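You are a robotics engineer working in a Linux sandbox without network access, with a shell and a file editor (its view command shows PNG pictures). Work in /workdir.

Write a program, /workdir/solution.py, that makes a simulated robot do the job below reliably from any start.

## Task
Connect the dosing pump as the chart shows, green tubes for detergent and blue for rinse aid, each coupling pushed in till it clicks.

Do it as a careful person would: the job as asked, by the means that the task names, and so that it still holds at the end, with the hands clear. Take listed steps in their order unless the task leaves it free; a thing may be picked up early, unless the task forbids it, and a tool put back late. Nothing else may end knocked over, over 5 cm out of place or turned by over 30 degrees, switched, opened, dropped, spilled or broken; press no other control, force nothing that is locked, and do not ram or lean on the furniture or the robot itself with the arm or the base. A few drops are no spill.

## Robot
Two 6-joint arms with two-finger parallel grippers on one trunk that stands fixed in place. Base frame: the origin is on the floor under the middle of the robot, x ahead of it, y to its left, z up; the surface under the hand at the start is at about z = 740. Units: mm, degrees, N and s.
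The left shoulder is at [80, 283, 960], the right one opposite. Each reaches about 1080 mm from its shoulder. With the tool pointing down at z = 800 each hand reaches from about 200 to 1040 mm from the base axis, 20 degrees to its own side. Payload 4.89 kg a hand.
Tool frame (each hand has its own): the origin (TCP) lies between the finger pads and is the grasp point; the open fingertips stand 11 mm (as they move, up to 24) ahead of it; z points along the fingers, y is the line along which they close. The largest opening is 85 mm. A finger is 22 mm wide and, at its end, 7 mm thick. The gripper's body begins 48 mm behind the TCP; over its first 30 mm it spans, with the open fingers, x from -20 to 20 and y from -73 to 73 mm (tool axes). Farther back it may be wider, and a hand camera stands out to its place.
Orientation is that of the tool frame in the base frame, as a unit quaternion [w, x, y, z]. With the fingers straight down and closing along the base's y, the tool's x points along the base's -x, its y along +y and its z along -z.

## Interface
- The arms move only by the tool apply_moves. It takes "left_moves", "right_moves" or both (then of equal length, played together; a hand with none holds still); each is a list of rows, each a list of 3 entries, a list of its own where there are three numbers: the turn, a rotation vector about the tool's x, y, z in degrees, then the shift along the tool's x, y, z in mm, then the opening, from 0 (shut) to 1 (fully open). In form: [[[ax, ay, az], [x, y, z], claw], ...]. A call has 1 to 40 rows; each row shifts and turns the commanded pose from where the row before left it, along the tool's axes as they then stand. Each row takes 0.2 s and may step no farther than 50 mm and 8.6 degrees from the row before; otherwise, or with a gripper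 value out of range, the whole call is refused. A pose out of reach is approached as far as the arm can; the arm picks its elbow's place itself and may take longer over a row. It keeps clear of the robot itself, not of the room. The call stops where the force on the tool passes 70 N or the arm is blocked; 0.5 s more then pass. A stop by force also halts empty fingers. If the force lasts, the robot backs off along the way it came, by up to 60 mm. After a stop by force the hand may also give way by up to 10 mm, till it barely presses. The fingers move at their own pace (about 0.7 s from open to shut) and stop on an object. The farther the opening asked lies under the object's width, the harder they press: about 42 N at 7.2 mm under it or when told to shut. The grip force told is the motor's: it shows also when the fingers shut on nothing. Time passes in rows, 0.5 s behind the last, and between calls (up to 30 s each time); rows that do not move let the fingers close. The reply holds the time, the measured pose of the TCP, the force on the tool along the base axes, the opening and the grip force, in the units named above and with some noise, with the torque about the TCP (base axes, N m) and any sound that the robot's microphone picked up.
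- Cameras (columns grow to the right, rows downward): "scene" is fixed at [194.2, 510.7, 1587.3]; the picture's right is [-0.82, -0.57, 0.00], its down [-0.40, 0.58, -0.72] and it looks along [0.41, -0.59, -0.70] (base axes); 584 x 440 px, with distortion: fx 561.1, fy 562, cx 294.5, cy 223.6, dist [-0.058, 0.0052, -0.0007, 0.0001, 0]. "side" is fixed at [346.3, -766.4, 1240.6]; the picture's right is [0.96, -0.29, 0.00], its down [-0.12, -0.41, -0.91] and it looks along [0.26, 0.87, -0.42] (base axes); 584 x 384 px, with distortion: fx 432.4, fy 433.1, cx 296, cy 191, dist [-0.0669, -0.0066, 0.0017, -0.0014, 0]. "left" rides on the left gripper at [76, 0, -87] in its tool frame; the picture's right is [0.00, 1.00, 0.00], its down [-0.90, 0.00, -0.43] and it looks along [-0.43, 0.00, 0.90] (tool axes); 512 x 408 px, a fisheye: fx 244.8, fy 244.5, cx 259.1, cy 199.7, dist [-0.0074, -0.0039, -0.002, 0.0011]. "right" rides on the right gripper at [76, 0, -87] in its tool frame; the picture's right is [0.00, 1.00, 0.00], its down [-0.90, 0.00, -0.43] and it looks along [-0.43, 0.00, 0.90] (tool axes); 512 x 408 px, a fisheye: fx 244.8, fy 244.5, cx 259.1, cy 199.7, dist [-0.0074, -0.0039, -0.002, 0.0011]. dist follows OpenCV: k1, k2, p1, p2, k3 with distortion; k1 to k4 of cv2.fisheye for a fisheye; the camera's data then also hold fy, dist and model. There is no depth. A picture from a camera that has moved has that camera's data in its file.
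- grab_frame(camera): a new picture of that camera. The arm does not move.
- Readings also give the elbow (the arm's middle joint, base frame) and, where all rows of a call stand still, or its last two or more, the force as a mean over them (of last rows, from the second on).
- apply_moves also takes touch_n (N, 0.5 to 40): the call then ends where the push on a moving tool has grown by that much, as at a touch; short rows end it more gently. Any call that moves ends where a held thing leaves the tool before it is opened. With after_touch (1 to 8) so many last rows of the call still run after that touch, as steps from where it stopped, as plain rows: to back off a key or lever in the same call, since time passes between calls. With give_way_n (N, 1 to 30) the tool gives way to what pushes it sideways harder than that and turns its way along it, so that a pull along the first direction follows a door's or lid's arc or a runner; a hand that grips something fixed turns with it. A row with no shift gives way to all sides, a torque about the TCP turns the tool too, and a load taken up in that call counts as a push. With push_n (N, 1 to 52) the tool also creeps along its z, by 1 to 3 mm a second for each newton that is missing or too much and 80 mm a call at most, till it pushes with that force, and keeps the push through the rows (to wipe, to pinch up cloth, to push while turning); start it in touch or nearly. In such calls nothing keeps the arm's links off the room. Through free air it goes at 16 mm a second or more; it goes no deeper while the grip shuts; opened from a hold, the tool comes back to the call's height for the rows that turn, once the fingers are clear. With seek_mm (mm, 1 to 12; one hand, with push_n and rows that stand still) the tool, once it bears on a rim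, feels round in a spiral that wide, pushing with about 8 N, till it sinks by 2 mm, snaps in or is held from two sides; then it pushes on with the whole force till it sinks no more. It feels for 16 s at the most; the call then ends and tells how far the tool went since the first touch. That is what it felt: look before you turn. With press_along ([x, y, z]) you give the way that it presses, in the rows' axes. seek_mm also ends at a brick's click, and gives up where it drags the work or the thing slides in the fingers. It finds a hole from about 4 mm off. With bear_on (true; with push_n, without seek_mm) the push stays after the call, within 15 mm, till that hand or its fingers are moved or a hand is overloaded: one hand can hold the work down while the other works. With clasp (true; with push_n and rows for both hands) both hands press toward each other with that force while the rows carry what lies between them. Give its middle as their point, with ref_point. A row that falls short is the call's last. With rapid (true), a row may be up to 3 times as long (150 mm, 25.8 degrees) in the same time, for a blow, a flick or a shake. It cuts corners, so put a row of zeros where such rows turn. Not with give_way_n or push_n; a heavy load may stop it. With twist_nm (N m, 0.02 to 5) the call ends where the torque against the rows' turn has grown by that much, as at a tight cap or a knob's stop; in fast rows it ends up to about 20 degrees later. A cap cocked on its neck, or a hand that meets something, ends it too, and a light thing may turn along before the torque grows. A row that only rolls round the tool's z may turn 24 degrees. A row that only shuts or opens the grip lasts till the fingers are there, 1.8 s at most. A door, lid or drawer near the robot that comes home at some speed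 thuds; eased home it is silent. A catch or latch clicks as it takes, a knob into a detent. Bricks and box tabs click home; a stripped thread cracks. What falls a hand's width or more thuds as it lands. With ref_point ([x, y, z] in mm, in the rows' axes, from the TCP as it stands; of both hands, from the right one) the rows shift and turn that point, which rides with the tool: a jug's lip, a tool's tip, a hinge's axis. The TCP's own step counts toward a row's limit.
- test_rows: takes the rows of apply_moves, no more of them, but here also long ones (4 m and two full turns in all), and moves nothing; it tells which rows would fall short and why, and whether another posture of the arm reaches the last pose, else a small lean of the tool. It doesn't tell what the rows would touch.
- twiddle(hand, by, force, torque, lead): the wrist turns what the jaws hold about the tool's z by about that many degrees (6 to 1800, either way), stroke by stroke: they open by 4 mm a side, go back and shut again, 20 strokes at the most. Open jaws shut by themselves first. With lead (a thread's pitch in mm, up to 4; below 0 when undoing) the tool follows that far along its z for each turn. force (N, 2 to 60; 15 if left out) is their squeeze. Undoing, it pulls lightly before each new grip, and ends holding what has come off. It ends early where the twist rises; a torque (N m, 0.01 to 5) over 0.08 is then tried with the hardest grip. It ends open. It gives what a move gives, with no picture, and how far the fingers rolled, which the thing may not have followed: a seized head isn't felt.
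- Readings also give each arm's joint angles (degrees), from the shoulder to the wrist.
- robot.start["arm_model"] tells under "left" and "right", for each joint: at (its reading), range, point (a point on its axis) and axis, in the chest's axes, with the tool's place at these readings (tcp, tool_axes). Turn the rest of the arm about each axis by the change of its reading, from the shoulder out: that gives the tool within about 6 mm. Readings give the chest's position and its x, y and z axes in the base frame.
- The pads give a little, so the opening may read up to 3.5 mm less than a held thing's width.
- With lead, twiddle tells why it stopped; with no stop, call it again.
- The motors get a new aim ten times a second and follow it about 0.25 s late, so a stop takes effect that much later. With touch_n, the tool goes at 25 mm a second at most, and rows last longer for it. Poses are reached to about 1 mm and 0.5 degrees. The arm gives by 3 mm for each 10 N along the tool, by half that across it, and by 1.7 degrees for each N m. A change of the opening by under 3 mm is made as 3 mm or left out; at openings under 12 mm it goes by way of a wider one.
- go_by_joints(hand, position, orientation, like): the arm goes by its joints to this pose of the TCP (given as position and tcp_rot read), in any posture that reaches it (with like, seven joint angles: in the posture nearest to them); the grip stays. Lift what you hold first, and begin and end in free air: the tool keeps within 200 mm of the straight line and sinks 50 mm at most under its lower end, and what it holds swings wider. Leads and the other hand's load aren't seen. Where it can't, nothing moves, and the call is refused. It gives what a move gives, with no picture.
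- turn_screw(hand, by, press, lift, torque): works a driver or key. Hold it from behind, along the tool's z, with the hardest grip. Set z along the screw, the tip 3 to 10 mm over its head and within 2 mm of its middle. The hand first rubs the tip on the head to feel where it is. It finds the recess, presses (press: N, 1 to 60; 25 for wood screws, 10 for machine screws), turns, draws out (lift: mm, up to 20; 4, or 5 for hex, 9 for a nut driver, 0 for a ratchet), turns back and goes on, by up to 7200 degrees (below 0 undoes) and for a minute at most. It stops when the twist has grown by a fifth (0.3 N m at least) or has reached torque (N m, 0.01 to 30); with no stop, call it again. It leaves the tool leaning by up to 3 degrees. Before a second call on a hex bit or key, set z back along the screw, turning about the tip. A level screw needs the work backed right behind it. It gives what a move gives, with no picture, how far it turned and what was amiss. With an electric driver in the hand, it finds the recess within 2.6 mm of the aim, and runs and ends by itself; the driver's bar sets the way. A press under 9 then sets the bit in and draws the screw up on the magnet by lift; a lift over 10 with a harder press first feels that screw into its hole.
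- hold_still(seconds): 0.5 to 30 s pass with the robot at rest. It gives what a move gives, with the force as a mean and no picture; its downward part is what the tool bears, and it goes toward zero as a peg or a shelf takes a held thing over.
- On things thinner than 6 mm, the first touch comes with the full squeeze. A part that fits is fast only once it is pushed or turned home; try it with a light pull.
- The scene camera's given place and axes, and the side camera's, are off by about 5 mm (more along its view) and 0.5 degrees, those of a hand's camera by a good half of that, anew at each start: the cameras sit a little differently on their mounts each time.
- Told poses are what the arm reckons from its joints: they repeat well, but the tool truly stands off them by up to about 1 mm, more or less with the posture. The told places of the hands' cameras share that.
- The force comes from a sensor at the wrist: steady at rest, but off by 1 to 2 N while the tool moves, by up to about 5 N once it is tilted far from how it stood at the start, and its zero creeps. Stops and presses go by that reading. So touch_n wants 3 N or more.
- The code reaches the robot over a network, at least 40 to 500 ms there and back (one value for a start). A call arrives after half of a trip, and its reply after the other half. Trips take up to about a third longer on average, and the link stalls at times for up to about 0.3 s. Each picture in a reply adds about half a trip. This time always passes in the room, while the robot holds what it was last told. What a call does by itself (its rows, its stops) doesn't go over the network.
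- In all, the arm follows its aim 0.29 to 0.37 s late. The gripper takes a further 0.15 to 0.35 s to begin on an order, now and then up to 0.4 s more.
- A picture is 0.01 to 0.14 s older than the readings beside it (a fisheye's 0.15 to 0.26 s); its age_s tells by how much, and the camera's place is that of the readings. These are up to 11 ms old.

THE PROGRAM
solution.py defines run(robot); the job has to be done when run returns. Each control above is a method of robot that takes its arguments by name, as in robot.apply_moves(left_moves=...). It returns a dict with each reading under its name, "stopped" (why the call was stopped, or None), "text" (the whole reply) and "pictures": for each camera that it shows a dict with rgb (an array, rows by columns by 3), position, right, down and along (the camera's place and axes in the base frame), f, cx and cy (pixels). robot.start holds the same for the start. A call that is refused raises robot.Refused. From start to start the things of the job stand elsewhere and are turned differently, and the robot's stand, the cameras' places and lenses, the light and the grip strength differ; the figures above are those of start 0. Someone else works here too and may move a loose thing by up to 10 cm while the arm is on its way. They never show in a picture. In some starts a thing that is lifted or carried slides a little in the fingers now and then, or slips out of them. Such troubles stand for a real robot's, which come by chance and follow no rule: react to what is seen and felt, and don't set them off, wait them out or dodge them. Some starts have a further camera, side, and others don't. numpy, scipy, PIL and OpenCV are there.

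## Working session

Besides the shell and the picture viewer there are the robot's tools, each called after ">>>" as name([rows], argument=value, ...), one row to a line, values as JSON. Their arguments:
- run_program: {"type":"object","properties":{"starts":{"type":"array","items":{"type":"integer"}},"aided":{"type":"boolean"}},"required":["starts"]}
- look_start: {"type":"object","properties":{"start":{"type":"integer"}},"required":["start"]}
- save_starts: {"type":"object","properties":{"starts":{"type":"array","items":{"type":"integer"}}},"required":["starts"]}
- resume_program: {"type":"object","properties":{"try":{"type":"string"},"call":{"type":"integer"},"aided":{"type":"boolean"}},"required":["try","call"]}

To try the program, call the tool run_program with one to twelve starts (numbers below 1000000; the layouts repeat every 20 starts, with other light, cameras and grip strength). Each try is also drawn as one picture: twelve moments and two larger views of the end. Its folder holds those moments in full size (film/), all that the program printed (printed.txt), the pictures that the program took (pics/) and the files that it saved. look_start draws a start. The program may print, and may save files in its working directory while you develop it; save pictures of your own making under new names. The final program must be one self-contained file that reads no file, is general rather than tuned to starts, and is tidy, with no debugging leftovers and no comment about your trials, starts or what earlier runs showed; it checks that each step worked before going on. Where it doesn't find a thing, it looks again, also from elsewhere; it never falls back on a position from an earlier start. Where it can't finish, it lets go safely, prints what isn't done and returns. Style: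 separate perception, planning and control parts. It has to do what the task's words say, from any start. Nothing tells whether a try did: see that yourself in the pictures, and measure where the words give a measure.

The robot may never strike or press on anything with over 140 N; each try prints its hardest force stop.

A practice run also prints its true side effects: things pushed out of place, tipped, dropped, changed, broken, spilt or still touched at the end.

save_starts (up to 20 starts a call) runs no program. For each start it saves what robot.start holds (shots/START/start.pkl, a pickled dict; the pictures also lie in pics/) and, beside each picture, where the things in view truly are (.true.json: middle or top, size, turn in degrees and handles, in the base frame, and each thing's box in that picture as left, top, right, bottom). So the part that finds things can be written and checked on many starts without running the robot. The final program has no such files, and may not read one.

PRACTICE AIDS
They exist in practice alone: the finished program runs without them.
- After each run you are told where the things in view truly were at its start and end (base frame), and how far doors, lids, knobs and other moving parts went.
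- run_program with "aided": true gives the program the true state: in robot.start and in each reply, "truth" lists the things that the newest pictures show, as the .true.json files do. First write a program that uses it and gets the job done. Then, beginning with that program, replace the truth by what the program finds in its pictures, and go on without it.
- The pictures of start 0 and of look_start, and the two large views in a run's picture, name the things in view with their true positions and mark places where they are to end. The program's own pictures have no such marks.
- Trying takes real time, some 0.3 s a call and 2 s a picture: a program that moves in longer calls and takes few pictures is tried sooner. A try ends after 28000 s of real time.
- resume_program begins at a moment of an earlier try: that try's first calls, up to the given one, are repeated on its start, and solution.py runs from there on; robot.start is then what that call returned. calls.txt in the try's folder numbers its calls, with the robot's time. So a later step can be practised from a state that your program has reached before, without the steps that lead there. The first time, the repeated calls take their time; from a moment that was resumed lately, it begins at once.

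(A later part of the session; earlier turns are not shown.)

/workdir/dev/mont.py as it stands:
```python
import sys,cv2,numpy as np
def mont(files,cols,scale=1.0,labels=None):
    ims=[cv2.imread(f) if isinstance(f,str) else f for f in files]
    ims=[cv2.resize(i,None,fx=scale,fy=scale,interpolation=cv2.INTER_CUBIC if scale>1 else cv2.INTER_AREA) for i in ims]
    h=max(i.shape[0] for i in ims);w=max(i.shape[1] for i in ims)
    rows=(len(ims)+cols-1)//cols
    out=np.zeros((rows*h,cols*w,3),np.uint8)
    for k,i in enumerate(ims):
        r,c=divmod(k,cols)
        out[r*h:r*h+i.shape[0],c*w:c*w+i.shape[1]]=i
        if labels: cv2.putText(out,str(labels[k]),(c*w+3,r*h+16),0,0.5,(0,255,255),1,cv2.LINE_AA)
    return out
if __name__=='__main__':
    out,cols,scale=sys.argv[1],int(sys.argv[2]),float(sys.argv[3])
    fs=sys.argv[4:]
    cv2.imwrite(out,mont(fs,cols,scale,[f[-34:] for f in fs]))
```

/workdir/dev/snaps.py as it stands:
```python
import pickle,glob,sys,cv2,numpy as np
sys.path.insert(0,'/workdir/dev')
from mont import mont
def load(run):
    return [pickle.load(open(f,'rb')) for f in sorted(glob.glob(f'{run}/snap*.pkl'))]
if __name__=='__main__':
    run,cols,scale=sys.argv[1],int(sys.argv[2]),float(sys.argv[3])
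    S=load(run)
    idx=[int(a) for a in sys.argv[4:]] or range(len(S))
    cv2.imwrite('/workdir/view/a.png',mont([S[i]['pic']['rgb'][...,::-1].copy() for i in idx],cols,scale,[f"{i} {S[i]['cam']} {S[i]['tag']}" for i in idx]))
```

View /workdir/view/a.png

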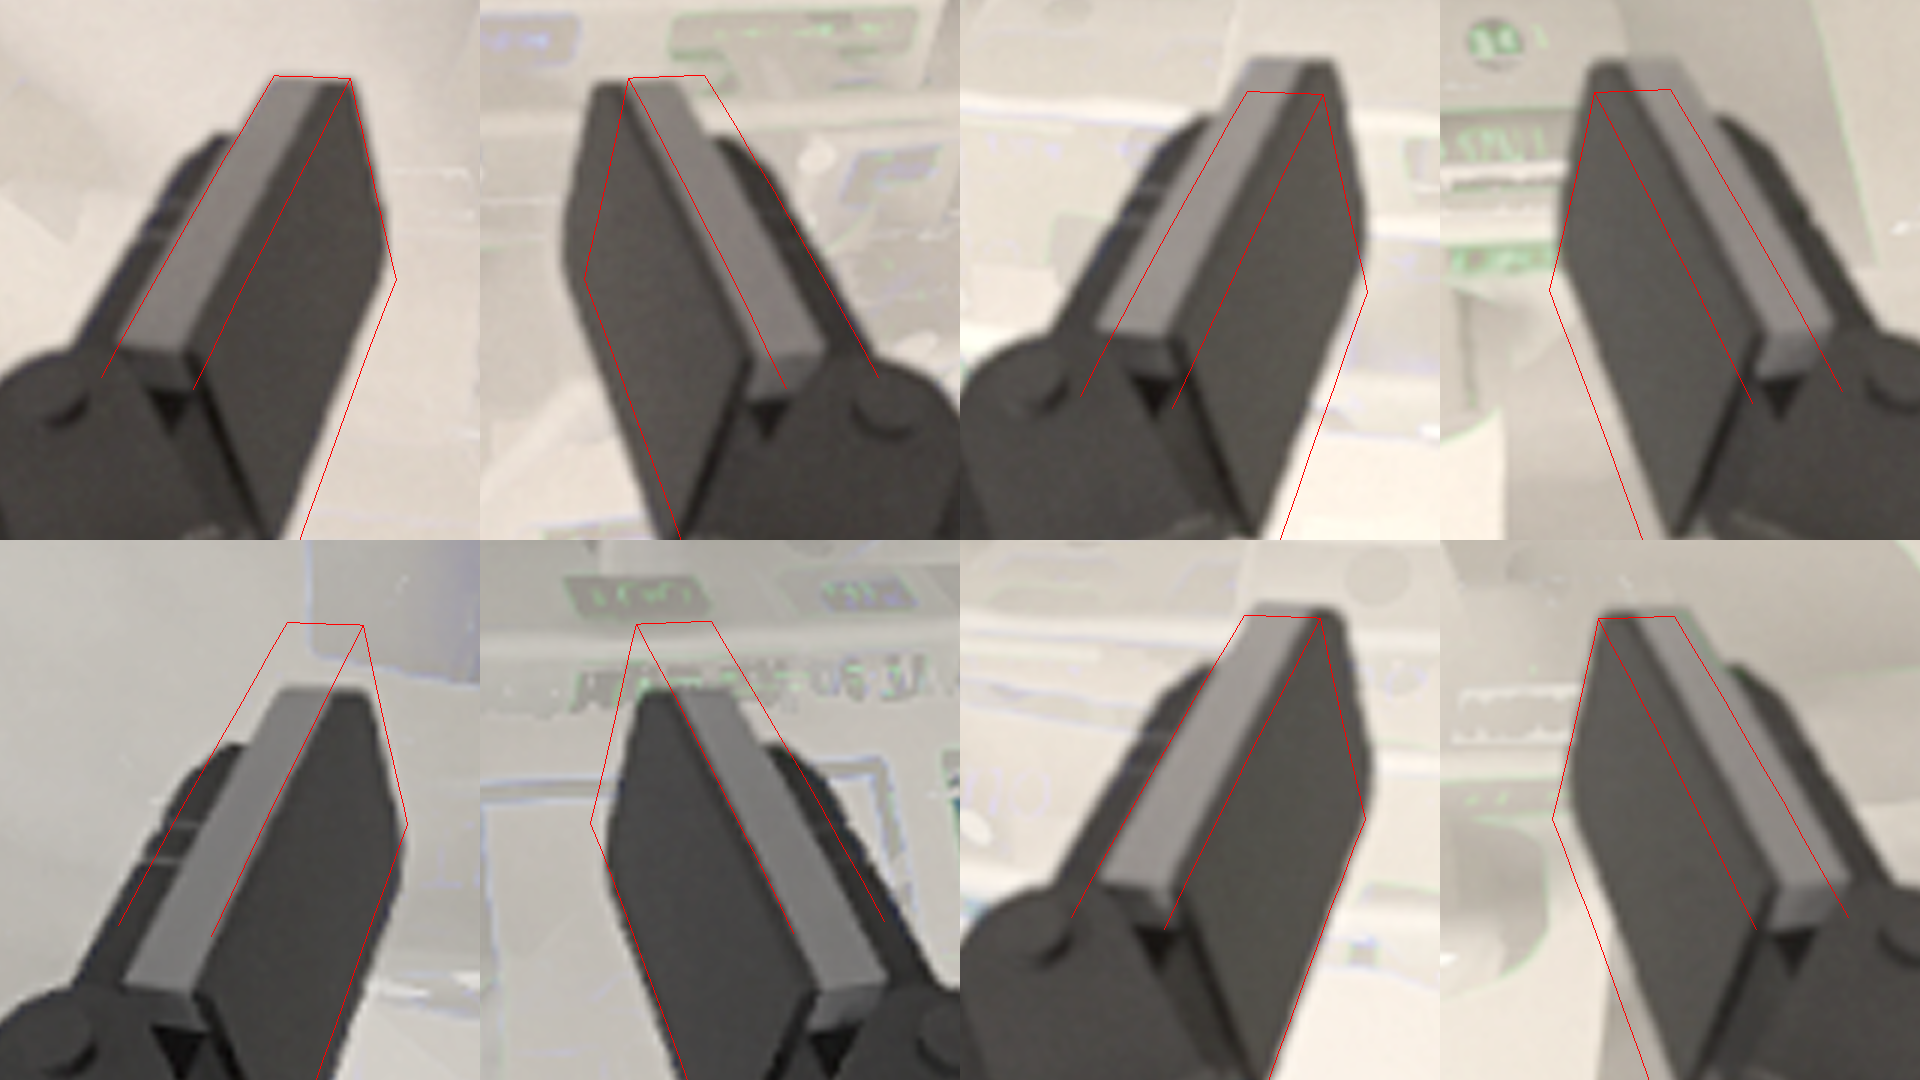

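```bash
cd /workdir; mkdir -p src; cat > src/p0_head.py <<'E'
"""Connects the dosing pump: each box to its pump's IN, each OUT to its injector.

Parts: geometry, perception (hand cameras only), planning, control, and the job.
Units are mm, degrees and N, in the base frame unless a name says otherwise.
"""
import itertools
import math
from dataclasses import dataclass, field, replace

import cv2
import numpy as np
from scipy import ndimage
from scipy.spatial import cKDTree
from scipy.spatial.transform import Rotation

TABLE_Z = 740.0
UP = np.array([0.0, 0.0, 1.0])


# ----------------------------------------------------------------------------
# Geometry
# ----------------------------------------------------------------------------

def unit(v):
    v = np.asarray(v, float)
    return v / (np.linalg.norm(v, axis=-1, keepdims=True) + 1e-12)


def wrap(degrees):
    return (degrees + 180.0) % 360.0 - 180.0


def level(heading):
    """The level unit vector with this heading."""
    return np.array([math.cos(math.radians(heading)), math.sin(math.radians(heading)), 0.0])


def heading_of(v):
    return math.degrees(math.atan2(v[1], v[0]))


def axes(heading, pitch=0.0):
    """Columns forward, left and up for headings and pitches (nose up is positive)."""
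    h, p = np.broadcast_arrays(np.radians(heading), np.radians(pitch))
    ch, sh, cp, sp = np.cos(h), np.sin(h), np.cos(p), np.sin(p)
    rows = [[ch * cp, -sh, -ch * sp], [sh * cp, ch, -sh * sp], [sp, 0 * h, cp]]
    return np.stack([np.stack(row, -1) for row in rows], -2)


@dataclass
class Frame:
    """The place of a thing: its origin and the way that its x axis points."""
    origin: np.ndarray
    heading: float = 0.0
    pitch: float = 0.0

    @property
    def axes(self):
        return axes(self.heading, self.pitch)

    @property
    def forward(self):
        return self.axes[:, 0]

    def at(self, *point):
        return self.to_base(np.array(point, float))

    def to_base(self, points):
        return np.asarray(points, float) @ self.axes.T + self.origin

    def to_local(self, points):
        return (np.asarray(points, float) - self.origin) @ self.axes

    def shifted(self, *point):
        return Frame(self.at(*point), self.heading, self.pitch)
E
cat > src/p1_view.py <<'E'


# ----------------------------------------------------------------------------
# Perception: pictures, and fitting outlines to them
# ----------------------------------------------------------------------------

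class View:
    """One fisheye picture, with the camera's place and axes in some frame."""

    def __init__(self, picture, position, rotation):
        self.picture = picture
        self.position = np.asarray(position, float)
        self.rotation = rotation
        self.focal = np.array([picture["f"], picture.get("fy", picture["f"])])
        self.centre = np.array([picture["cx"], picture["cy"]])
        self.dist = np.asarray(picture["dist"], float)
        self.channels = {}

    def _stretch(self, angle):
        k, a = self.dist, angle * angle
        return 1 + a * (k[0] + a * (k[1] + a * (k[2] + a * k[3])))

    def project(self, points):
        q = (np.asarray(points, float) - self.position) @ self.rotation
        radius = np.hypot(q[..., 0], q[..., 1]) + 1e-9
        angle = np.arctan2(radius, q[..., 2])
        scale = angle * self._stretch(angle) / radius
        return q[..., :2] * scale[..., None] * self.focal + self.centre

    def ray(self, pixels):
        m = (np.asarray(pixels, float) - self.centre) / self.focal
        radius = np.linalg.norm(m, axis=-1, keepdims=True) + 1e-9
        angle = radius
        for _ in range(5):
            angle = radius / self._stretch(angle)
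        return np.concatenate([m / radius * np.sin(angle), np.cos(angle)], -1) @ self.rotation.T

    def channel(self, name):
        """'light' and 'dark' are log brightness; 'green' and 'blue' are 0 on anything grey
        and about 1 on a well lit tube; 'green hue' and 'blue hue' are so in shadow too."""
        if not self.channels:
            rgb = np.asarray(self.picture["rgb"], np.float32)
            high, low = rgb.max(2), rgb.min(2)
            grey = (high - low < 0.3 * high) & (high < 250) & (high > 0.6 * np.percentile(high, 75))
            white = np.median(rgb[grey], axis=0)
            cast = np.median(rgb[grey] / rgb[grey].mean(1, keepdims=True), axis=0)
            r, g, b = np.moveaxis(rgb / (cast * white.mean()), 2, 0).astype(np.float32)
            mean = (r + g + b) / 3
            green, blue = g - np.maximum(r, b), b - (r + g) / 2
            self.channels = {"light": np.log(mean + 0.08), "dark": -np.log(mean + 0.08),
                             "plain": mean, "shade": -mean,
                             "green": green / 0.3, "blue": blue / 0.45,
                             "green hue": green / (mean + 0.08) / 0.65,
                             "blue hue": blue / (mean + 0.08) / 0.85}
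        return self.channels[name]

    def sample(self, name, pixels):
        pixels = np.asarray(pixels, float)
        flat = pixels.reshape(-1, 2)
        values = ndimage.map_coordinates(self.channel(name), [flat[:, 1], flat[:, 0]], order=1,
                                         mode="nearest")
        return values.reshape(pixels.shape[:-1])


@dataclass
class Outline:
    """Points on edges of a thing, in its own frame, where a channel falls off outward."""
    channel: str
    points: np.ndarray
    tangents: np.ndarray
    outward: np.ndarray
    weight: float = 1.0


def segment(channel, start, end, outward, count=8, weight=1.0):
    points = np.linspace(start, end, count)
    tangents = np.tile(unit(np.subtract(end, start)), (count, 1))
    return Outline(channel, points, tangents, np.tile(unit(outward), (count, 1)), weight)


def arc(channel, centre, first, second, radius, span=(0, 360), count=20, weight=1.0):
    angle = np.radians(np.linspace(*span, 2 * count + 1)[1::2])[:, None]
    outward = np.cos(angle) * first + np.sin(angle) * second
    tangents = np.cos(angle) * second - np.sin(angle) * first
    return Outline(channel, centre + radius * outward, tangents, outward, weight)


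def edge_contrasts(view, outline, frame, origins, rotations, reach):
    """The fall of the channel across each point of an outline, for many poses near a frame."""
    points = frame.to_base(outline.points)
    pixels = view.project(points)
    along = unit(view.project(points + 0.1 * outline.tangents @ frame.axes.T) - pixels)
    normals = np.column_stack([along[:, 1], -along[:, 0]])
    out = view.project(points + 0.1 * outline.outward @ frame.axes.T) - pixels
    normals *= np.sign(np.sum(normals * out, 1, keepdims=True))
    pixels = view.project(outline.points @ rotations.transpose(0, 2, 1) + origins[:, None])
    steps = np.array([0.4, 1.0])[:, None, None, None] * reach * normals
    inside = view.sample(outline.channel, pixels - steps)
    return np.mean(inside - view.sample(outline.channel, pixels + steps), 0)


def contrast(view, outlines, frame, reach=2.0):
    """The mean fall across each outline with the thing at this frame."""
    return np.array([edge_contrasts(view, outline, frame, frame.origin[None], frame.axes[None],
                                    reach).mean() for outline in outlines])


def fit(views, outlines_of, frame, spread, reach=5.0, rounds=14, samples=200):
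    """Moves a frame till the thing's outlines lie on the pictures' edges (cross-entropy search).

    spread is the doubt about the frame: forward, left, up, heading and pitch.
    """
    random = np.random.default_rng(0)
    start, spread = frame, np.asarray(spread, float)
    mean, cover = np.zeros(5), np.eye(5)
    for turn in range(rounds):
        tries = random.multivariate_normal(mean, cover, samples)
        tries[0] = mean
        moves = tries * spread
        origins = start.to_base(moves[:, :3])
        rotations = axes(start.heading + moves[:, 3], start.pitch + moves[:, 4])
        width = max(1.6, reach * 0.78 ** turn)
        score = sum(outline.weight * edge_contrasts(view, outline, frame, origins, rotations,
                                                    width).sum(1)
                    for view in views for outline in outlines_of(view, frame))
        score = score - 0.002 * abs(score.max()) * np.sum(tries ** 2, 1)
        best = tries[np.argsort(-score)[:samples // 8]]
        cover = 0.15 * cover + 0.85 * (best - mean).T @ (best - mean) / len(best) + 1e-9 * np.eye(5)
        mean = best.mean(0)
        move = mean * spread
        frame = Frame(start.to_base(move[:3]), start.heading + move[3], start.pitch + move[4])
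    return frame


def finger_outlines(view=None, frame=None):
    """The edges of the open fingertips that stand against the background, in the tool frame."""
    outlines = []
    for side in (1, -1):
        y = 42.6 * side
        outlines += [segment("shade", (9, y, 11), (-7, y, 11), (0, -side, 1), 12),
                     segment("shade", (-11, y, 7), (-11, y, -20), (-1, -side, 0), 16),
                     segment("shade", (11, y + side, 11), (11, y + 6 * side, 11), (1, 0, 1), 12)]
    return outlines


def camera_offset(picture, position, rotation):
    """How far a hand camera truly sits from its told place (tool frame), by the open fingers."""
    view = View(picture, position, rotation)
    frame = fit([view], finger_outlines, Frame(np.zeros(3)), (3, 3, 3, 0, 0), reach=9, rounds=18)
    return -frame.origin, contrast(view, finger_outlines(), frame).min()
E
cat > dev/lib.py <<'E'
import sys,glob,pickle,json,time
sys.path.insert(0,'/workdir/dev')
from mont import mont
from snaps import load
for _f in sorted(glob.glob('/workdir/src/p*.py')): exec(compile(open(_f).read(),_f,'exec'))
def quat_R(q): return Rotation.from_quat([q[1],q[2],q[3],q[0]]).as_matrix()
def camR(pic):
    u,_,vt=np.linalg.svd(np.column_stack([pic['right'],pic['down'],pic['along']]).astype(float));return u@vt
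MR=np.array([[0,-.9027,-.4303],[1,0,0],[0,-.4303,.9027]]);MP=np.array([76.,0,-86.7])
def calib(S,h):
    P=[x['pic'] for x in S if x['cam']==h and x['state'][h+'_gripper_width']>84]
    pic=dict(P[0],rgb=np.max([p['rgb'] for p in P],0))
    return camera_offset(pic,MP,MR)
def mkview(x,off):
    h=x['cam'];R=camR(x['pic']);Rt=R@MR.T
    return View(x['pic'],np.array(x['state'][h+'_position'])+Rt@(MP+off),R)
def warp(v,o,ex,ey,w,h):
    j,i=np.meshgrid(np.arange(w),np.arange(h))
    uv=v.project(np.asarray(o,float)+j[...,None]*np.asarray(ex,float)+i[...,None]*np.asarray(ey,float)).astype(np.float32)
    return cv2.remap(np.asarray(v.picture['rgb']),uv[...,0],uv[...,1],cv2.INTER_CUBIC)[...,::-1].copy()
def draw(v,outl,frame,im=None,k=2,col=(0,0,255)):
    if im is None: im=cv2.resize(np.asarray(v.picture['rgb'])[...,::-1],None,fx=k,fy=k,interpolation=cv2.INTER_CUBIC)
    for o in outl:
        for p in (v.project(frame.to_base(o.points))+.5)*k-.5: cv2.circle(im,tuple((p*16).round().astype(int).tolist()),10,col,-1,cv2.LINE_AA,4)
    return im
E
python3 - <<'E'
import sys;sys.path.insert(0,'dev')
from lib import *
offs=[];D=[]
for s in range(10):
    S=load(f'runs/006_start{s}')
    for h in('left','right'):
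        t=time.time();o,q=calib(S,h);offs.append(o)
        P=[x for x in S if x['cam']==h]
        # told camera place vs tcp + mount, using camera axes / using quaternion
        a=np.array([(camR(x['pic'])@MR.T).T@(x['pic']['position']-np.array(x['state'][h+'_position'])) for x in P])
        b=np.array([quat_R(x['state'][h+'_tcp_rot']).T@(x['pic']['position']-np.array(x['state'][h+'_position'])) for x in P])
        r=np.array([np.degrees(Rotation.from_matrix(quat_R(x['state'][h+'_tcp_rot']).T@camR(x['pic'])@MR.T).as_rotvec()) for x in P])
        print(s,h,o.round(1),round(q,2),round(time.time()-t,2),'|',a.mean(0).round(1),a.std(0).round(2),b.std(0).round(2),r.mean(0).round(2),r.std(0).round(2))
print(np.mean(offs,0),np.std(offs,0))
E
```

```text
0 left [ 0.9  2.4 -0.5] 0.15 0.17 | [ 75.6  -0.1 -86.3] [0.12 0.14 0.36] [0.1  0.16 0.36] [-0.06  0.05  0.04] [0.06 0.04 0.04]
0 right [-0.4  2.7 -0.8] 0.38 0.16 | [ 77.3   0.2 -86.8] [0.23 0.15 0.32] [0.31 0.26 0.35] [-0.04  0.09  0.05] [0.11 0.07 0.05]
1 left [-2.6 -0.2 -0.1] 0.3 0.16 | [ 79.8  -0.4 -85.4] [0.18 0.14 0.14] [0.24 0.14 0.14] [-0.01  0.02  0.02] [0.1  0.07 0.05]
1 right [-1.4  1.6  0.2] 0.27 0.15 | [ 75.8   0.5 -86.6] [0.08 0.18 0.24] [0.07 0.11 0.24] [0.03 0.03 0.03] [0.09 0.04 0.05]
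2 left [-2.2  1.4  4.2] 0.18 0.15 | [ 76.3   0.9 -86.6] [0.27 0.13 0.16] [0.25 0.23 0.15] [-0.08  0.05 -0.14] [0.07 0.06 0.06]
2 right [ 3.2 -0.4  2.2] 0.27 0.15 | [ 76.3  -0.5 -86.7] [0.21 0.2  0.16] [0.23 0.15 0.16] [-0.08  0.03 -0.07] [0.04 0.04 0.04]
3 left [-1.4 -1.  -2. ] 0.19 0.15 | [ 77.3  -0.6 -86.8] [0.11 0.36 0.22] [0.14 0.5  0.27] [-0.03  0.06  0.  ] [0.14 0.04 0.04]
3 right [ 1.4  1.8 -2.7] 0.42 0.15 | [ 75.5   0.6 -86.5] [0.1  0.35 0.23] [0.16 0.45 0.26] [-0.01  0.06 -0.01] [0.13 0.05 0.06]
4 left [-3.3  0.4  3.3] 0.23 0.15 | [ 75.7   0.9 -86.8] [0.08 0.18 0.2 ] [0.15 0.41 0.23] [-0.06 -0.08  0.03] [0.18 0.07 0.04]
4 right [ 2.9 -1.   2.6] -0.05 0.15 | [ 76.2  -0.8 -86.7] [0.29 0.2  0.21] [0.31 0.29 0.26] [-0.02 -0.07 -0.01] [0.12 0.09 0.02]
5 left [2.  1.6 1.6] 0.17 0.15 | [ 76.3  -0.8 -86.8] [0.17 0.2  0.24] [0.16 0.23 0.27] [-0.06 -0.07 -0.04] [0.09 0.05 0.04]
5 right [3.5 1.1 2.8] 0.35 0.15 | [ 76.3   1.  -86.8] [0.15 0.16 0.13] [0.18 0.18 0.14] [-0.05 -0.04  0.  ] [0.06 0.06 0.04]
6 left [-0.4  0.3  1.2] 0.28 0.16 | [ 76.3  -1.  -86.6] [0.13 0.2  0.2 ] [0.15 0.23 0.23] [0.02 0.03 0.01] [0.03 0.04 0.03]
6 right [ 4.1 -1.6 -1.9] 0.34 0.16 | [ 76.5   0.9 -86.9] [0.15 0.11 0.18] [0.17 0.23 0.19] [0.06 0.04 0.02] [0.11 0.04 0.05]
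7 left [-1.4  2.4 -1.8] 0.28 0.17 | [ 76.   -0.8 -86.6] [0.22 0.18 0.31] [0.23 0.29 0.36] [ 0.13 -0.04  0.03] [0.13 0.06 0.02]
7 right [-0.6 -1.9 -2.9] 0.29 0.16 | [ 79.7   0.5 -85.5] [0.29 0.17 0.16] [0.23 0.34 0.21] [ 0.11 -0.01  0.02] [0.13 0.09 0.02]
8 left [-1.3 -1.6 -1.2] 0.17 0.23 | [ 75.8  -0.7 -86.5] [0.13 0.18 0.12] [0.13 0.26 0.15] [-0.03  0.04 -0.  ] [0.09 0.05 0.04]
8 right [-0.3 -0.3 -1.4] 0.18 0.16 | [ 77.1   0.8 -86.9] [0.29 0.24 0.23] [0.34 0.37 0.27] [0.   0.04 0.01] [0.13 0.06 0.04]
9 left [ 3.2  3.3 -0.7] 0.31 0.21 | [ 76.7  -0.2 -86.9] [0.26 0.28 0.27] [0.3  0.15 0.22] [-0.05 -0.04 -0.04] [0.11 0.07 0.03]
9 right [ 2.4  1.8 -1. ] 0.13 0.2 | [ 75.7   0.5 -86.6] [0.19 0.2  0.22] [0.19 0.16 0.24] [-0.07 -0.05  0.02] [0.03 0.03 0.08]
[0.40791915 0.64106338 0.04246809] [2.21661812 1.55692076 2.05322446]
```

```bash
cd /workdir; python3 - <<'E'
import sys;sys.path.insert(0,'dev')
from lib import *
for s,h in((3,'right'),(5,'left'),(0,'right')):
    S=load(f'runs/006_start{s}')
    st=pickle.load(open(f'shots/{s}/start.pkl','rb'))
    P=[dict(pic=st['pictures'][h],state=st,tag='start')]+[x for x in S if x['cam']==h]
    for x in P:
        print(s,h,x['tag'],((camR(x['pic'])@MR.T).T@(x['pic']['position']-np.array(x['state'][h+'_position']))).round(1),(x['pic']['position']-np.array(x['state'][h+'_position'])).round(1),x['state'][h+'_position'],np.degrees(Rotation.from_matrix(quat_R(x['state'][h+'_tcp_rot']).T@camR(x['pic'])@MR.T).as_rotvec()).round(2),x['state'][h+'_gripper_width'])
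ims=[]
for s in (3,5):
    S=load(f'runs/006_start{s}')
    T=pickle.load(open(f'runs/006_start{s}/truth.pkl','rb'))
    off={h:calib(S,h)[0] for h in('left','right')}
    V=[mkview(x,off[x['cam']]) for x in S]
    fx,cy={3:(690,-72),5:(790,30)}[s]
    im=warp(V[10],[fx,cy+230,850],[0,-.5,0],[0,0,-.5],920,240)
    im2=warp(V[0],[fx+160,cy+230,810],[0,-.5,0],[-.5,0,0],920,400)
    for I in(im,im2):
        for k in range(0,920,20): cv2.line(I,(k,0),(k,8 if (k-460)%100 else 20),(0,0,255))
        for k in range(0,400,20): cv2.line(I,(0,k),(8 if k%100 else 20,k),(0,0,255))
    ims.append(np.vstack([im,warp(V[4],[fx,cy+230,850],[0,-.5,0],[0,0,-.5],920,240),im2]))
cv2.imwrite('view/a.png',mont(ims,2))
E
```

```text
3 right start [ 75.4   0.5 -86.6] [-75.3   0.5  86.7] [499.3, -254.6, 1099.3] [ 0.01  0.08 -0.03] 85.2
3 right over [ 75.6   0.2 -86.5] [-75.4   0.2  86.7] [559.8, -220.3, 1079.6] [-0.1   0.02 -0.02] 85.2
3 right tubeA [ 75.6   0.2 -86.8] [-75.5   0.2  86.9] [591.6, -163.6, 973.9] [0.   0.08 0.  ] 85.2
3 right tubeB [ 75.4   0.4 -86.8] [-75.3   0.4  86.9] [561.4, -362.4, 1002.8] [ 0.    0.09 -0.01] 85.2
3 right pump [ 75.6   1.  -86.2] [-107.1    1.1   40.8] [563.4, -62.9, 869.6] [-0.27 -0.02 -0.14] 85.2
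3 right pump2 [ 75.5   0.7 -86.5] [-107.2   -0.3   41. ] [594.0, -118.8, 828.7] [0.06 0.07 0.07] 85.2
3 right inj [ 75.3   0.9 -86.2] [-107.     0.9   40.8] [593.4, -253.8, 829.3] [0.12 0.14 0.06] 85.2
3 right box [ 75.6   1.1 -86.3] [-106.2   14.6   40.9] [583.2, -394.1, 830.2] [ 0.14  0.07 -0.02] 85.2
5 left start [ 76.2  -0.7 -86.8] [-76.3  -1.   86.7] [501.9, 251.0, 1081.9] [ 0.01 -0.08 -0.  ] 85.2
5 left over [ 76.1  -0.7 -86.5] [-76.1  -1.   86.5] [560.2, 219.4, 1080.1] [ 0.08 -0.14  0.03] 85.2
5 left tubeA [ 76.1  -1.  -86.3] [-76.   -1.4  86.4] [692.7, 118.8, 973.0] [ 0.06 -0.07  0.03] 85.2
5 left tubeB [ 76.2  -0.6 -87.1] [-76.6   0.2  86.8] [664.1, 319.6, 1002.0] [-0.16 -0.01 -0.05] 85.2
5 left pump [ 76.4  -1.2 -86.9] [-108.2   -1.6   41. ] [665.7, 18.4, 868.7] [-0.06 -0.13 -0.07] 85.2
5 left pump2 [ 76.4  -0.7 -86.9] [-108.4   -0.7   40.5] [695.2, 74.1, 829.1] [-0.18 -0.04 -0.08] 85.2
5 left inj [ 76.5  -0.7 -86.8] [-108.3   -1.2   40.7] [694.3, 209.4, 829.1] [-0.11 -0.01 -0.07] 85.2
5 left box [ 76.1  -0.8 -86.9] [-108.1   -1.    40.8] [663.2, 366.4, 829.4] [-0.03 -0.09 -0.03] 85.2
0 right start [ 77.4   0.3 -86.7] [-77.5  -0.1  86.6] [524.7, -196.8, 1127.2] [-0.02  0.06  0.08] 85.2
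0 right over [ 77.3   0.3 -86.4] [-77.2  -0.2  86.5] [559.9, -220.2, 1080.2] [-0.04  0.06  0.06] 85.2
0 right tubeA [ 77.2   0.3 -86.5] [-76.8   0.1  86.8] [587.4, -57.2, 973.5] [-0.18  0.02  0.04] 85.2
0 right tubeB [ 77.5   0.1 -86.9] [-77.9  -0.4  86.5] [560.0, -258.9, 1002.2] [0.01 0.08 0.02] 85.2
0 right pump [ 77.6   0.1 -86.8] [-109.2    0.5   40.4] [560.8, 42.5, 868.9] [-0.24 -0.01 -0.01] 85.2
0 right pump2 [ 77.   -0.  -86.6] [-108.7   -0.8   40.3] [592.3, -12.5, 828.1] [0.04 0.23 0.11] 85.2
0 right inj [ 77.2   0.2 -87.3] [-109.     0.4   41.3] [591.4, -149.1, 829.1] [ 0.08  0.11 -0.01] 85.2
0 right box [ 76.9   0.4 -87.2] [-108.4   -6.9   41.5] [563.8, -314.8, 828.9] [0.04 0.12 0.13] 85.2
```

View /workdir/view/a.png

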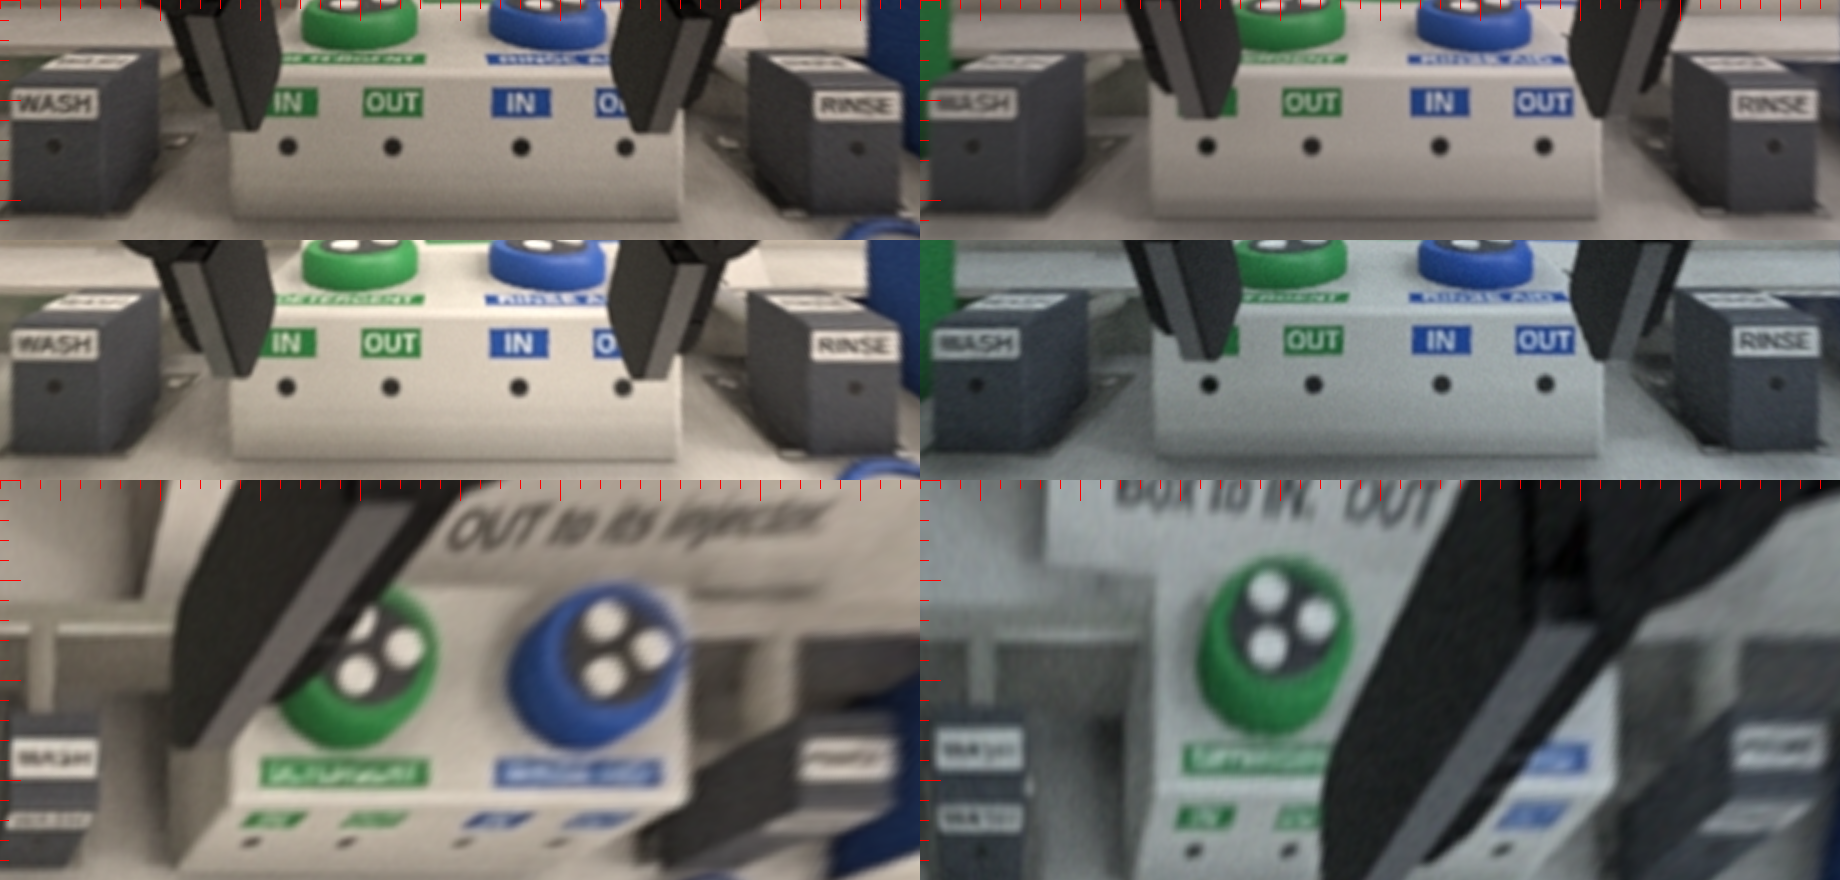

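```bash
cd /workdir; cat > dev/geo.py <<'E'
from lib import *
Y=np.array([0,1.,0])
def hole(y=0,r=4.7): return arc('dark',np.array([0,y,0.]),Y,UP,r,count=16)
def rect(ch,y,z,w,h,n=5):
    return [segment(ch,(0,y-w*.9,z+s*h),(0,y+w*.9,z+s*h),(0,0,s),n) for s in(1,-1)]+[segment(ch,(0,y+s*w,z-h*.8),(0,y+s*w,z+h*.8),(0,s,0),3) for s in (1,-1)]
def pumpo(v=None,f=None):
    o=[]
    for y,c in((84,'green'),(32,'green'),(-32,'blue'),(-84,'blue')): o+=[hole(y)]+rect(c,y,22,14.5,7)
    return o
def gridfind(vs,ofn,c,span,step,reach,heads=(0,)):
    g=np.array(list(itertools.product(*[np.arange(-s,s+.1,step) if s else [0] for s in span])))+c
    best=None
    for hd in heads:
        f=Frame(np.array(c,float),hd);R=np.repeat(axes(hd)[None],len(g),0)
        sc=sum(edge_contrasts(v,o,f,g,R,reach).sum(1) for v in vs for o in ofn())
        if best is None or sc.max()>best[0]: best=(sc.max(),Frame(g[sc.argmax()],hd))
    return best[1]
if __name__=='__main__':
  for s in range(10):
    S=load(f'runs/006_start{s}');T=pickle.load(open(f'runs/006_start{s}/truth.pkl','rb'))
    off={h:calib(S,h)[0] for h in('left','right')};V=[mkview(x,off[x['cam']]) for x in S]
    bx={t['name'][0]:t for t in T if t['name'].endswith('box')}
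    mid=(np.array(bx['d']['centre'])+bx['r']['centre'])/2
    f0=gridfind([V[4],V[5],V[10],V[11]],pumpo,[mid[0]-25,mid[1],778],(40,40,0),3,4,(-6,-3,0,3,6))
    out=f'{s} '
    for k,b in((2,'d'),(8,'r')):
        f=fit([V[k],V[k+2],V[k+3],V[k+4]],pumpo,f0,(4,3,3,2,0),rounds=20)
        sg=1 if k==2 else -1
        inj=lambda v=None,f=None:[hole(0,4.2)]+rect('light',0,21.5,21,7)
        g=gridfind([V[k+4]],inj,f.at(0,sg*200,0),(20,30,0),2,3,(f.heading,))
        g=fit([V[k+2],V[k+3],V[k+4]],inj,g,(3,3,0,0,0))
        B=Frame(np.array(bx[b]['centre']),bx[b]['yaw']+90)
        h=fit([V[k+5]],lambda v,f:[hole()],Frame(B.at(-55,0,-46),B.heading),(0,3,3,0,0))
        out+=f"pump {f.origin.round(1)} {f.heading:.1f} inj {f.to_local(g.origin).round(1)[:2]} box {f.to_local(B.origin).round()[:2]} {B.heading-f.heading:.0f} hole {B.to_local(h.origin).round(1)[1:]+[0,825]} | "
    print(out)
E
cd dev; python3 - <<'E'
import os;os.chdir('/workdir');import runpy,sys;sys.path.insert(0,'dev');runpy.run_path('dev/geo.py',run_name='__main__')
E
```

```text
0 pump [688.9  30.7 776.4] -0.0 inj [  0.7 200.4] box [ 17. 358.] 16 hole [  1.5 776.9] | pump [690.   30.2 777.4] -0.4 inj [   0.7 -200.6] box [  23. -335.] 4 hole [1.000e-01 7.782e+02] | 
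1 pump [738.8 -69.8 776.8] 0.0 inj [  0.3 200.7] box [ 50. 307.] -5 hole [ -0.8 776.8] | pump [738.9 -70.3 776.7] 0.4 inj [   0.6 -200.7] box [  20. -316.] -12 hole [ -1.2 777.2] | 
2 pump [692.4 -20.9 776.7] 0.3 inj [ -0.8 201.9] box [ 33. 331.] 28 hole [2.000e-01 7.777e+02] | pump [689.9 -20.3 778.2] -0.5 inj [   0.7 -200. ] box [  29. -328.] 23 hole [ -1.  777.8] | 
3 pump [689.  -69.1 776.8] -0.0 inj [  0.6 199.9] box [  2. 354.] 8 hole [  1.1 776.9] | pump [687.9 -70.2 777.7] -0.3 inj [   0.6 -199.3] box [  44. -342.] -7 hole [-5.000e-01  7.772e+02] | 
4 pump [590.2  29.9 778.5] 0.5 inj [ -0.6 200. ] box [ 52. 353.] 2 hole [  0.  778.2] | pump [589.3  30.1 780.2] -0.0 inj [  -0.6 -199.3] box [  28. -311.] -11 hole [4.000e-01 7.799e+02] | 
5 pump [790.4  31.5 777.7] 0.4 inj [  0.3 200.4] box [ 23. 334.] -0 hole [  1.9 778. ] | pump [788.5  31.3 777.7] 0.1 inj [  -0.7 -200.6] box [  24. -359.] -14 hole [ -1.6 777.5] | 
6 pump [741.8 -70.8 778.1] -0.2 inj [ -0.6 202.1] box [ 48. 342.] 2 hole [  1.7 779.3] | pump [740.5 -70.3 778.1] -0.4 inj [   0.3 -199.7] box [  19. -345.] -14 hole [-1.000e-01  7.774e+02] | 
7 pump [688.5  29.5 777.7] 0.1 inj [  0.5 199.7] box [ 14. 304.] 6 hole [-6.000e-01  7.774e+02] | pump [688.7  29.7 777.9] 0.3 inj [  -0.  -199.8] box [  14. -336.] 4 hole [3.000e-01 7.784e+02] | 
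8 pump [587.9  80.  777.4] -0.1 inj [  0.9 199.7] box [ 36. 330.] 0 hole [  0.8 777.2] | pump [589.6  80.  777.3] -0.1 inj [   0.6 -200.7] box [  18. -334.] -14 hole [ -1.4 777.5] | 
9 pump [589.9 -69.9 778.3] 0.2 inj [1.000e-01 2.001e+02] box [ 41. 309.] -6 hole [6.000e-01 7.784e+02] | pump [590.8 -69.3 779.2] -0.4 inj [-2.000e-01 -2.007e+02] box [  51. -319.] -4 hole [ -1.1 779.1] | 
```

```bash
cd /workdir; cat > dev/cpl.py <<'E'
from lib import *
FORWARD=np.array([1.,0,0])
def coupling_outlines(colour,view,frame):
    eye=frame.to_local(view.position)
    near=unit(eye*[0,1,1]); side=np.cross(near,FORWARD)
    graze=8.0/np.linalg.norm(eye[1:])
    outlines=[segment(colour,8*(s*side+graze*near)-2*FORWARD,8*(s*side+graze*near)-21*FORWARD,s*side,8) for s in(1,-1)]
    if eye[0]<0: front=[arc(colour,-0.3*FORWARD,near,side,7.7,(-70,70),9)]
    else: front=[arc(colour,0*FORWARD,-near,s*side,7.5,(42,75),2) for s in(1,-1)]+[arc(colour,0*FORWARD,near,side,4.5,(-50,50),5)]
    outlines.append(Outline(colour,np.vstack([o.points for o in front]),np.vstack([o.tangents for o in front]),np.tile(FORWARD,(9,1))))
    sight=unit(eye+24*FORWARD); back=unit(np.cross(np.cross(sight,-FORWARD),sight))
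    turn=np.radians([25,40,55])[:,None]
    out=np.vstack([np.cos(turn)*s*side+np.sin(turn)*back for s in(1,-1)])
    rims=np.stack([x*FORWARD+r*unit(out*[0,1,1]) for x,r in((-22.5,8),(-24.5,6.8),(-26,5))])
    pts=rims[np.argmax(np.sum(rims*out,2),0),np.arange(6)]
    outlines.append(Outline(colour,pts,np.cross(out,sight),out))
    return outlines
def truth_frames(T,col):
    out=[];cs=np.array([k for u in T if u['name']==col+' dosing tube' for k in u['corners']])
    for t in T:
        if t['name']==col+' coupling':
            c=np.array(t['centre']);k=cs[np.argmin(np.abs(np.linalg.norm(cs-c,axis=1)-23))];a=unit(c-k)
            out.append(Frame(c+10*a,heading_of(a)))
    return out
if __name__=='__main__':
  ims=[];E=[]
  for s in range(10):
    S=load(f'runs/006_start{s}');T=pickle.load(open(f'runs/006_start{s}/truth.pkl','rb'))
    off={h:calib(S,h)[0] for h in('left','right')};V=[mkview(x,off[x['cam']]) for x in S]
    for k,col in((2,'green'),(8,'blue')):
        es=[]
        for f0 in truth_frames(T,col):
            vs=[v for v in V[k:k+6] if np.linalg.norm(v.project(f0.origin)-[259,170])<200 and 10<v.project(f0.origin)[1]<215]
            if len(vs)<3: continue
            ofn=lambda v,f:coupling_outlines(col,v,f)
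            f=fit(vs,ofn,f0,(3,3,3,5,3),rounds=18)
            es.append(np.r_[f0.to_local(f.origin),wrap(f.heading-f0.heading),f.pitch,(f.origin-f0.origin)[0]])
            if len(ims)<24 and s in(3,4,5):
                v=min(vs,key=lambda v:np.linalg.norm(v.position-f.origin));u=v.project(f.at(-10,0,0)).astype(int)
                im=draw(v,ofn(v,f),f,k=4);im=cv2.copyMakeBorder(im,160,160,160,160,0);ims.append(im[u[1]*4:u[1]*4+320,u[0]*4:u[0]*4+320])
        if es: print(s,col,len(es),np.median(es,0).round(1));E+=es
  print(np.median(E,0).round(2),np.std(E,0).round(2))
  cv2.imwrite('view/a.png',mont(ims[:18],6))
E
python3 dev/cpl.py
```

```text
0 green 4 [-0.6 -0.9 -2.2  1.7 -1.2 -0.5]
0 blue 3 [-0.3  0.3 -3.  -0.4 -1.7  0.1]
1 green 2 [ 0.4 -2.  -0.9 -0.3  0.9 -2. ]
1 blue 2 [-1.6  1.3 -0.9 -0.8 -1.7 -1. ]
2 green 3 [ 0.4  1.6 -3.2  0.9 -3.1  1.8]
2 blue 3 [-0.5  0.9 -1.5 -0.8 -0.7 -0.9]
3 green 3 [-1.2 -1.  -0.6  0.8 -1.9 -0.7]
3 blue 3 [ 0.2  1.5 -0.8  0.4  0.2 -1.4]
4 green 4 [ 0.9 -0.5 -1.8  0.8 -2.7 -0.5]
4 blue 3 [-0.9  0.6  0.5 -0.3 -2.3 -0.8]
5 green 3 [-1.1 -0.4 -2.4  0.3 -1.1  0.1]
5 blue 3 [-0.4  1.4 -2.1 -0.6 -3.2 -1.5]
6 green 4 [-0.3  2.4 -1.7  1.4 -0.9  2.1]
6 blue 1 [-0.  -0.8 -0.7 -1.2 -3.7  0.8]
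7 green 3 [ 0.1 -0.6 -0.3  1.4 -2.3 -0.7]
7 blue 4 [-1.3  0.3 -2.1 -0.9 -2.3 -0.7]
8 green 2 [-0.6 -0.4 -2.4  3.5 -4.3 -0.6]
8 blue 4 [-0.6  0.6 -2.  -2.4 -2.9 -0.7]
9 green 2 [-0.6  1.5 -2.3  3.  -2.   1.6]
9 blue 2 [-1.  -0.8 -0.5 -0.6  0.9  1.2]
[-0.55  0.29 -1.71  0.28 -1.96 -0.48] [0.95 1.64 1.1  7.58 2.51 1.19]
```

View /workdir/view/a.png

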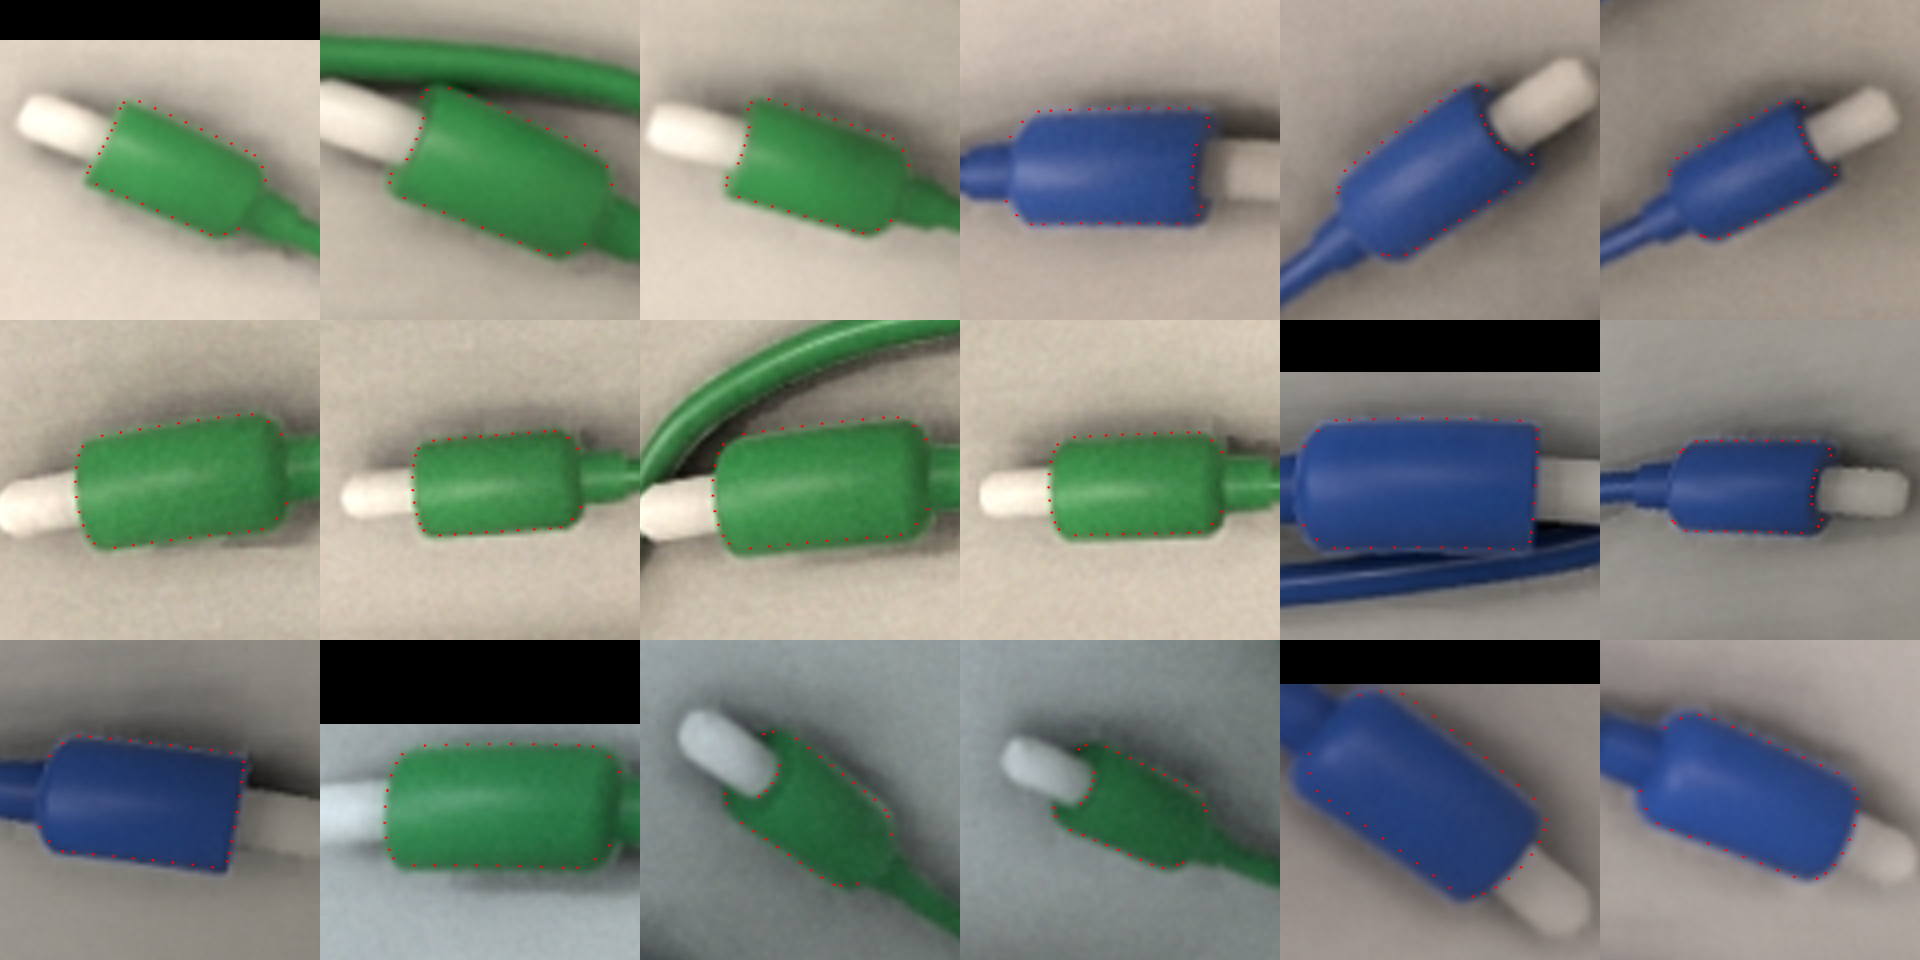

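```bash
cd /workdir; sed -i 's/(9, y, 11), (-7, y, 11)/(9, y, 9), (-7, y, 9)/; s/(-11, y, 7), (-11, y, -20)/(-11, y, 5), (-11, y, -22)/; s/(11, y + side, 11), (11, y + 6 \* side, 11)/(11, y + side, 9), (11, y + 6 * side, 9)/' src/p1_view.py; python3 - <<'E'
import sys;sys.path.insert(0,'dev')
from lib import *
s=3
S=load(f'runs/006_start{s}');T=pickle.load(open(f'runs/006_start{s}/truth.pkl','rb'))
off={h:calib(S,h)[0] for h in('left','right')};V=[mkview(x,off[x['cam']]) for x in S]
def ticks(I,n=20):
    for k in range(0,I.shape[1],n): cv2.line(I,(k,0),(k,8 if k%(5*n) else 20),(0,0,255))
    for k in range(0,I.shape[0],n): cv2.line(I,(0,k),(8 if k%(5*n) else 20,k),(0,0,255))
    return I
ims=[]
for n,ks in(('d',(3,7)),('r',(9,13))):
    b=[t for t in T if t['name'].endswith('box') and t['name'][0]==n][0];B=Frame(np.array(b['centre']),b['yaw']+90)
    for k in ks: ims.append(ticks(warp(V[k],B.at(-55,100,105),-.5*B.axes[:,1],[0,0,-.5],400,400)))
top=np.hstack(ims)
m=[ticks(warp(V[k],[690+200,-70+y0,744],[0,-1,0],[-1,0,0],800,560),10) for k,y0 in((2,600),(8,200))]
cv2.imwrite('view/a.png',np.vstack([top,np.hstack(m)]))
E
```

```text
(no output)
```

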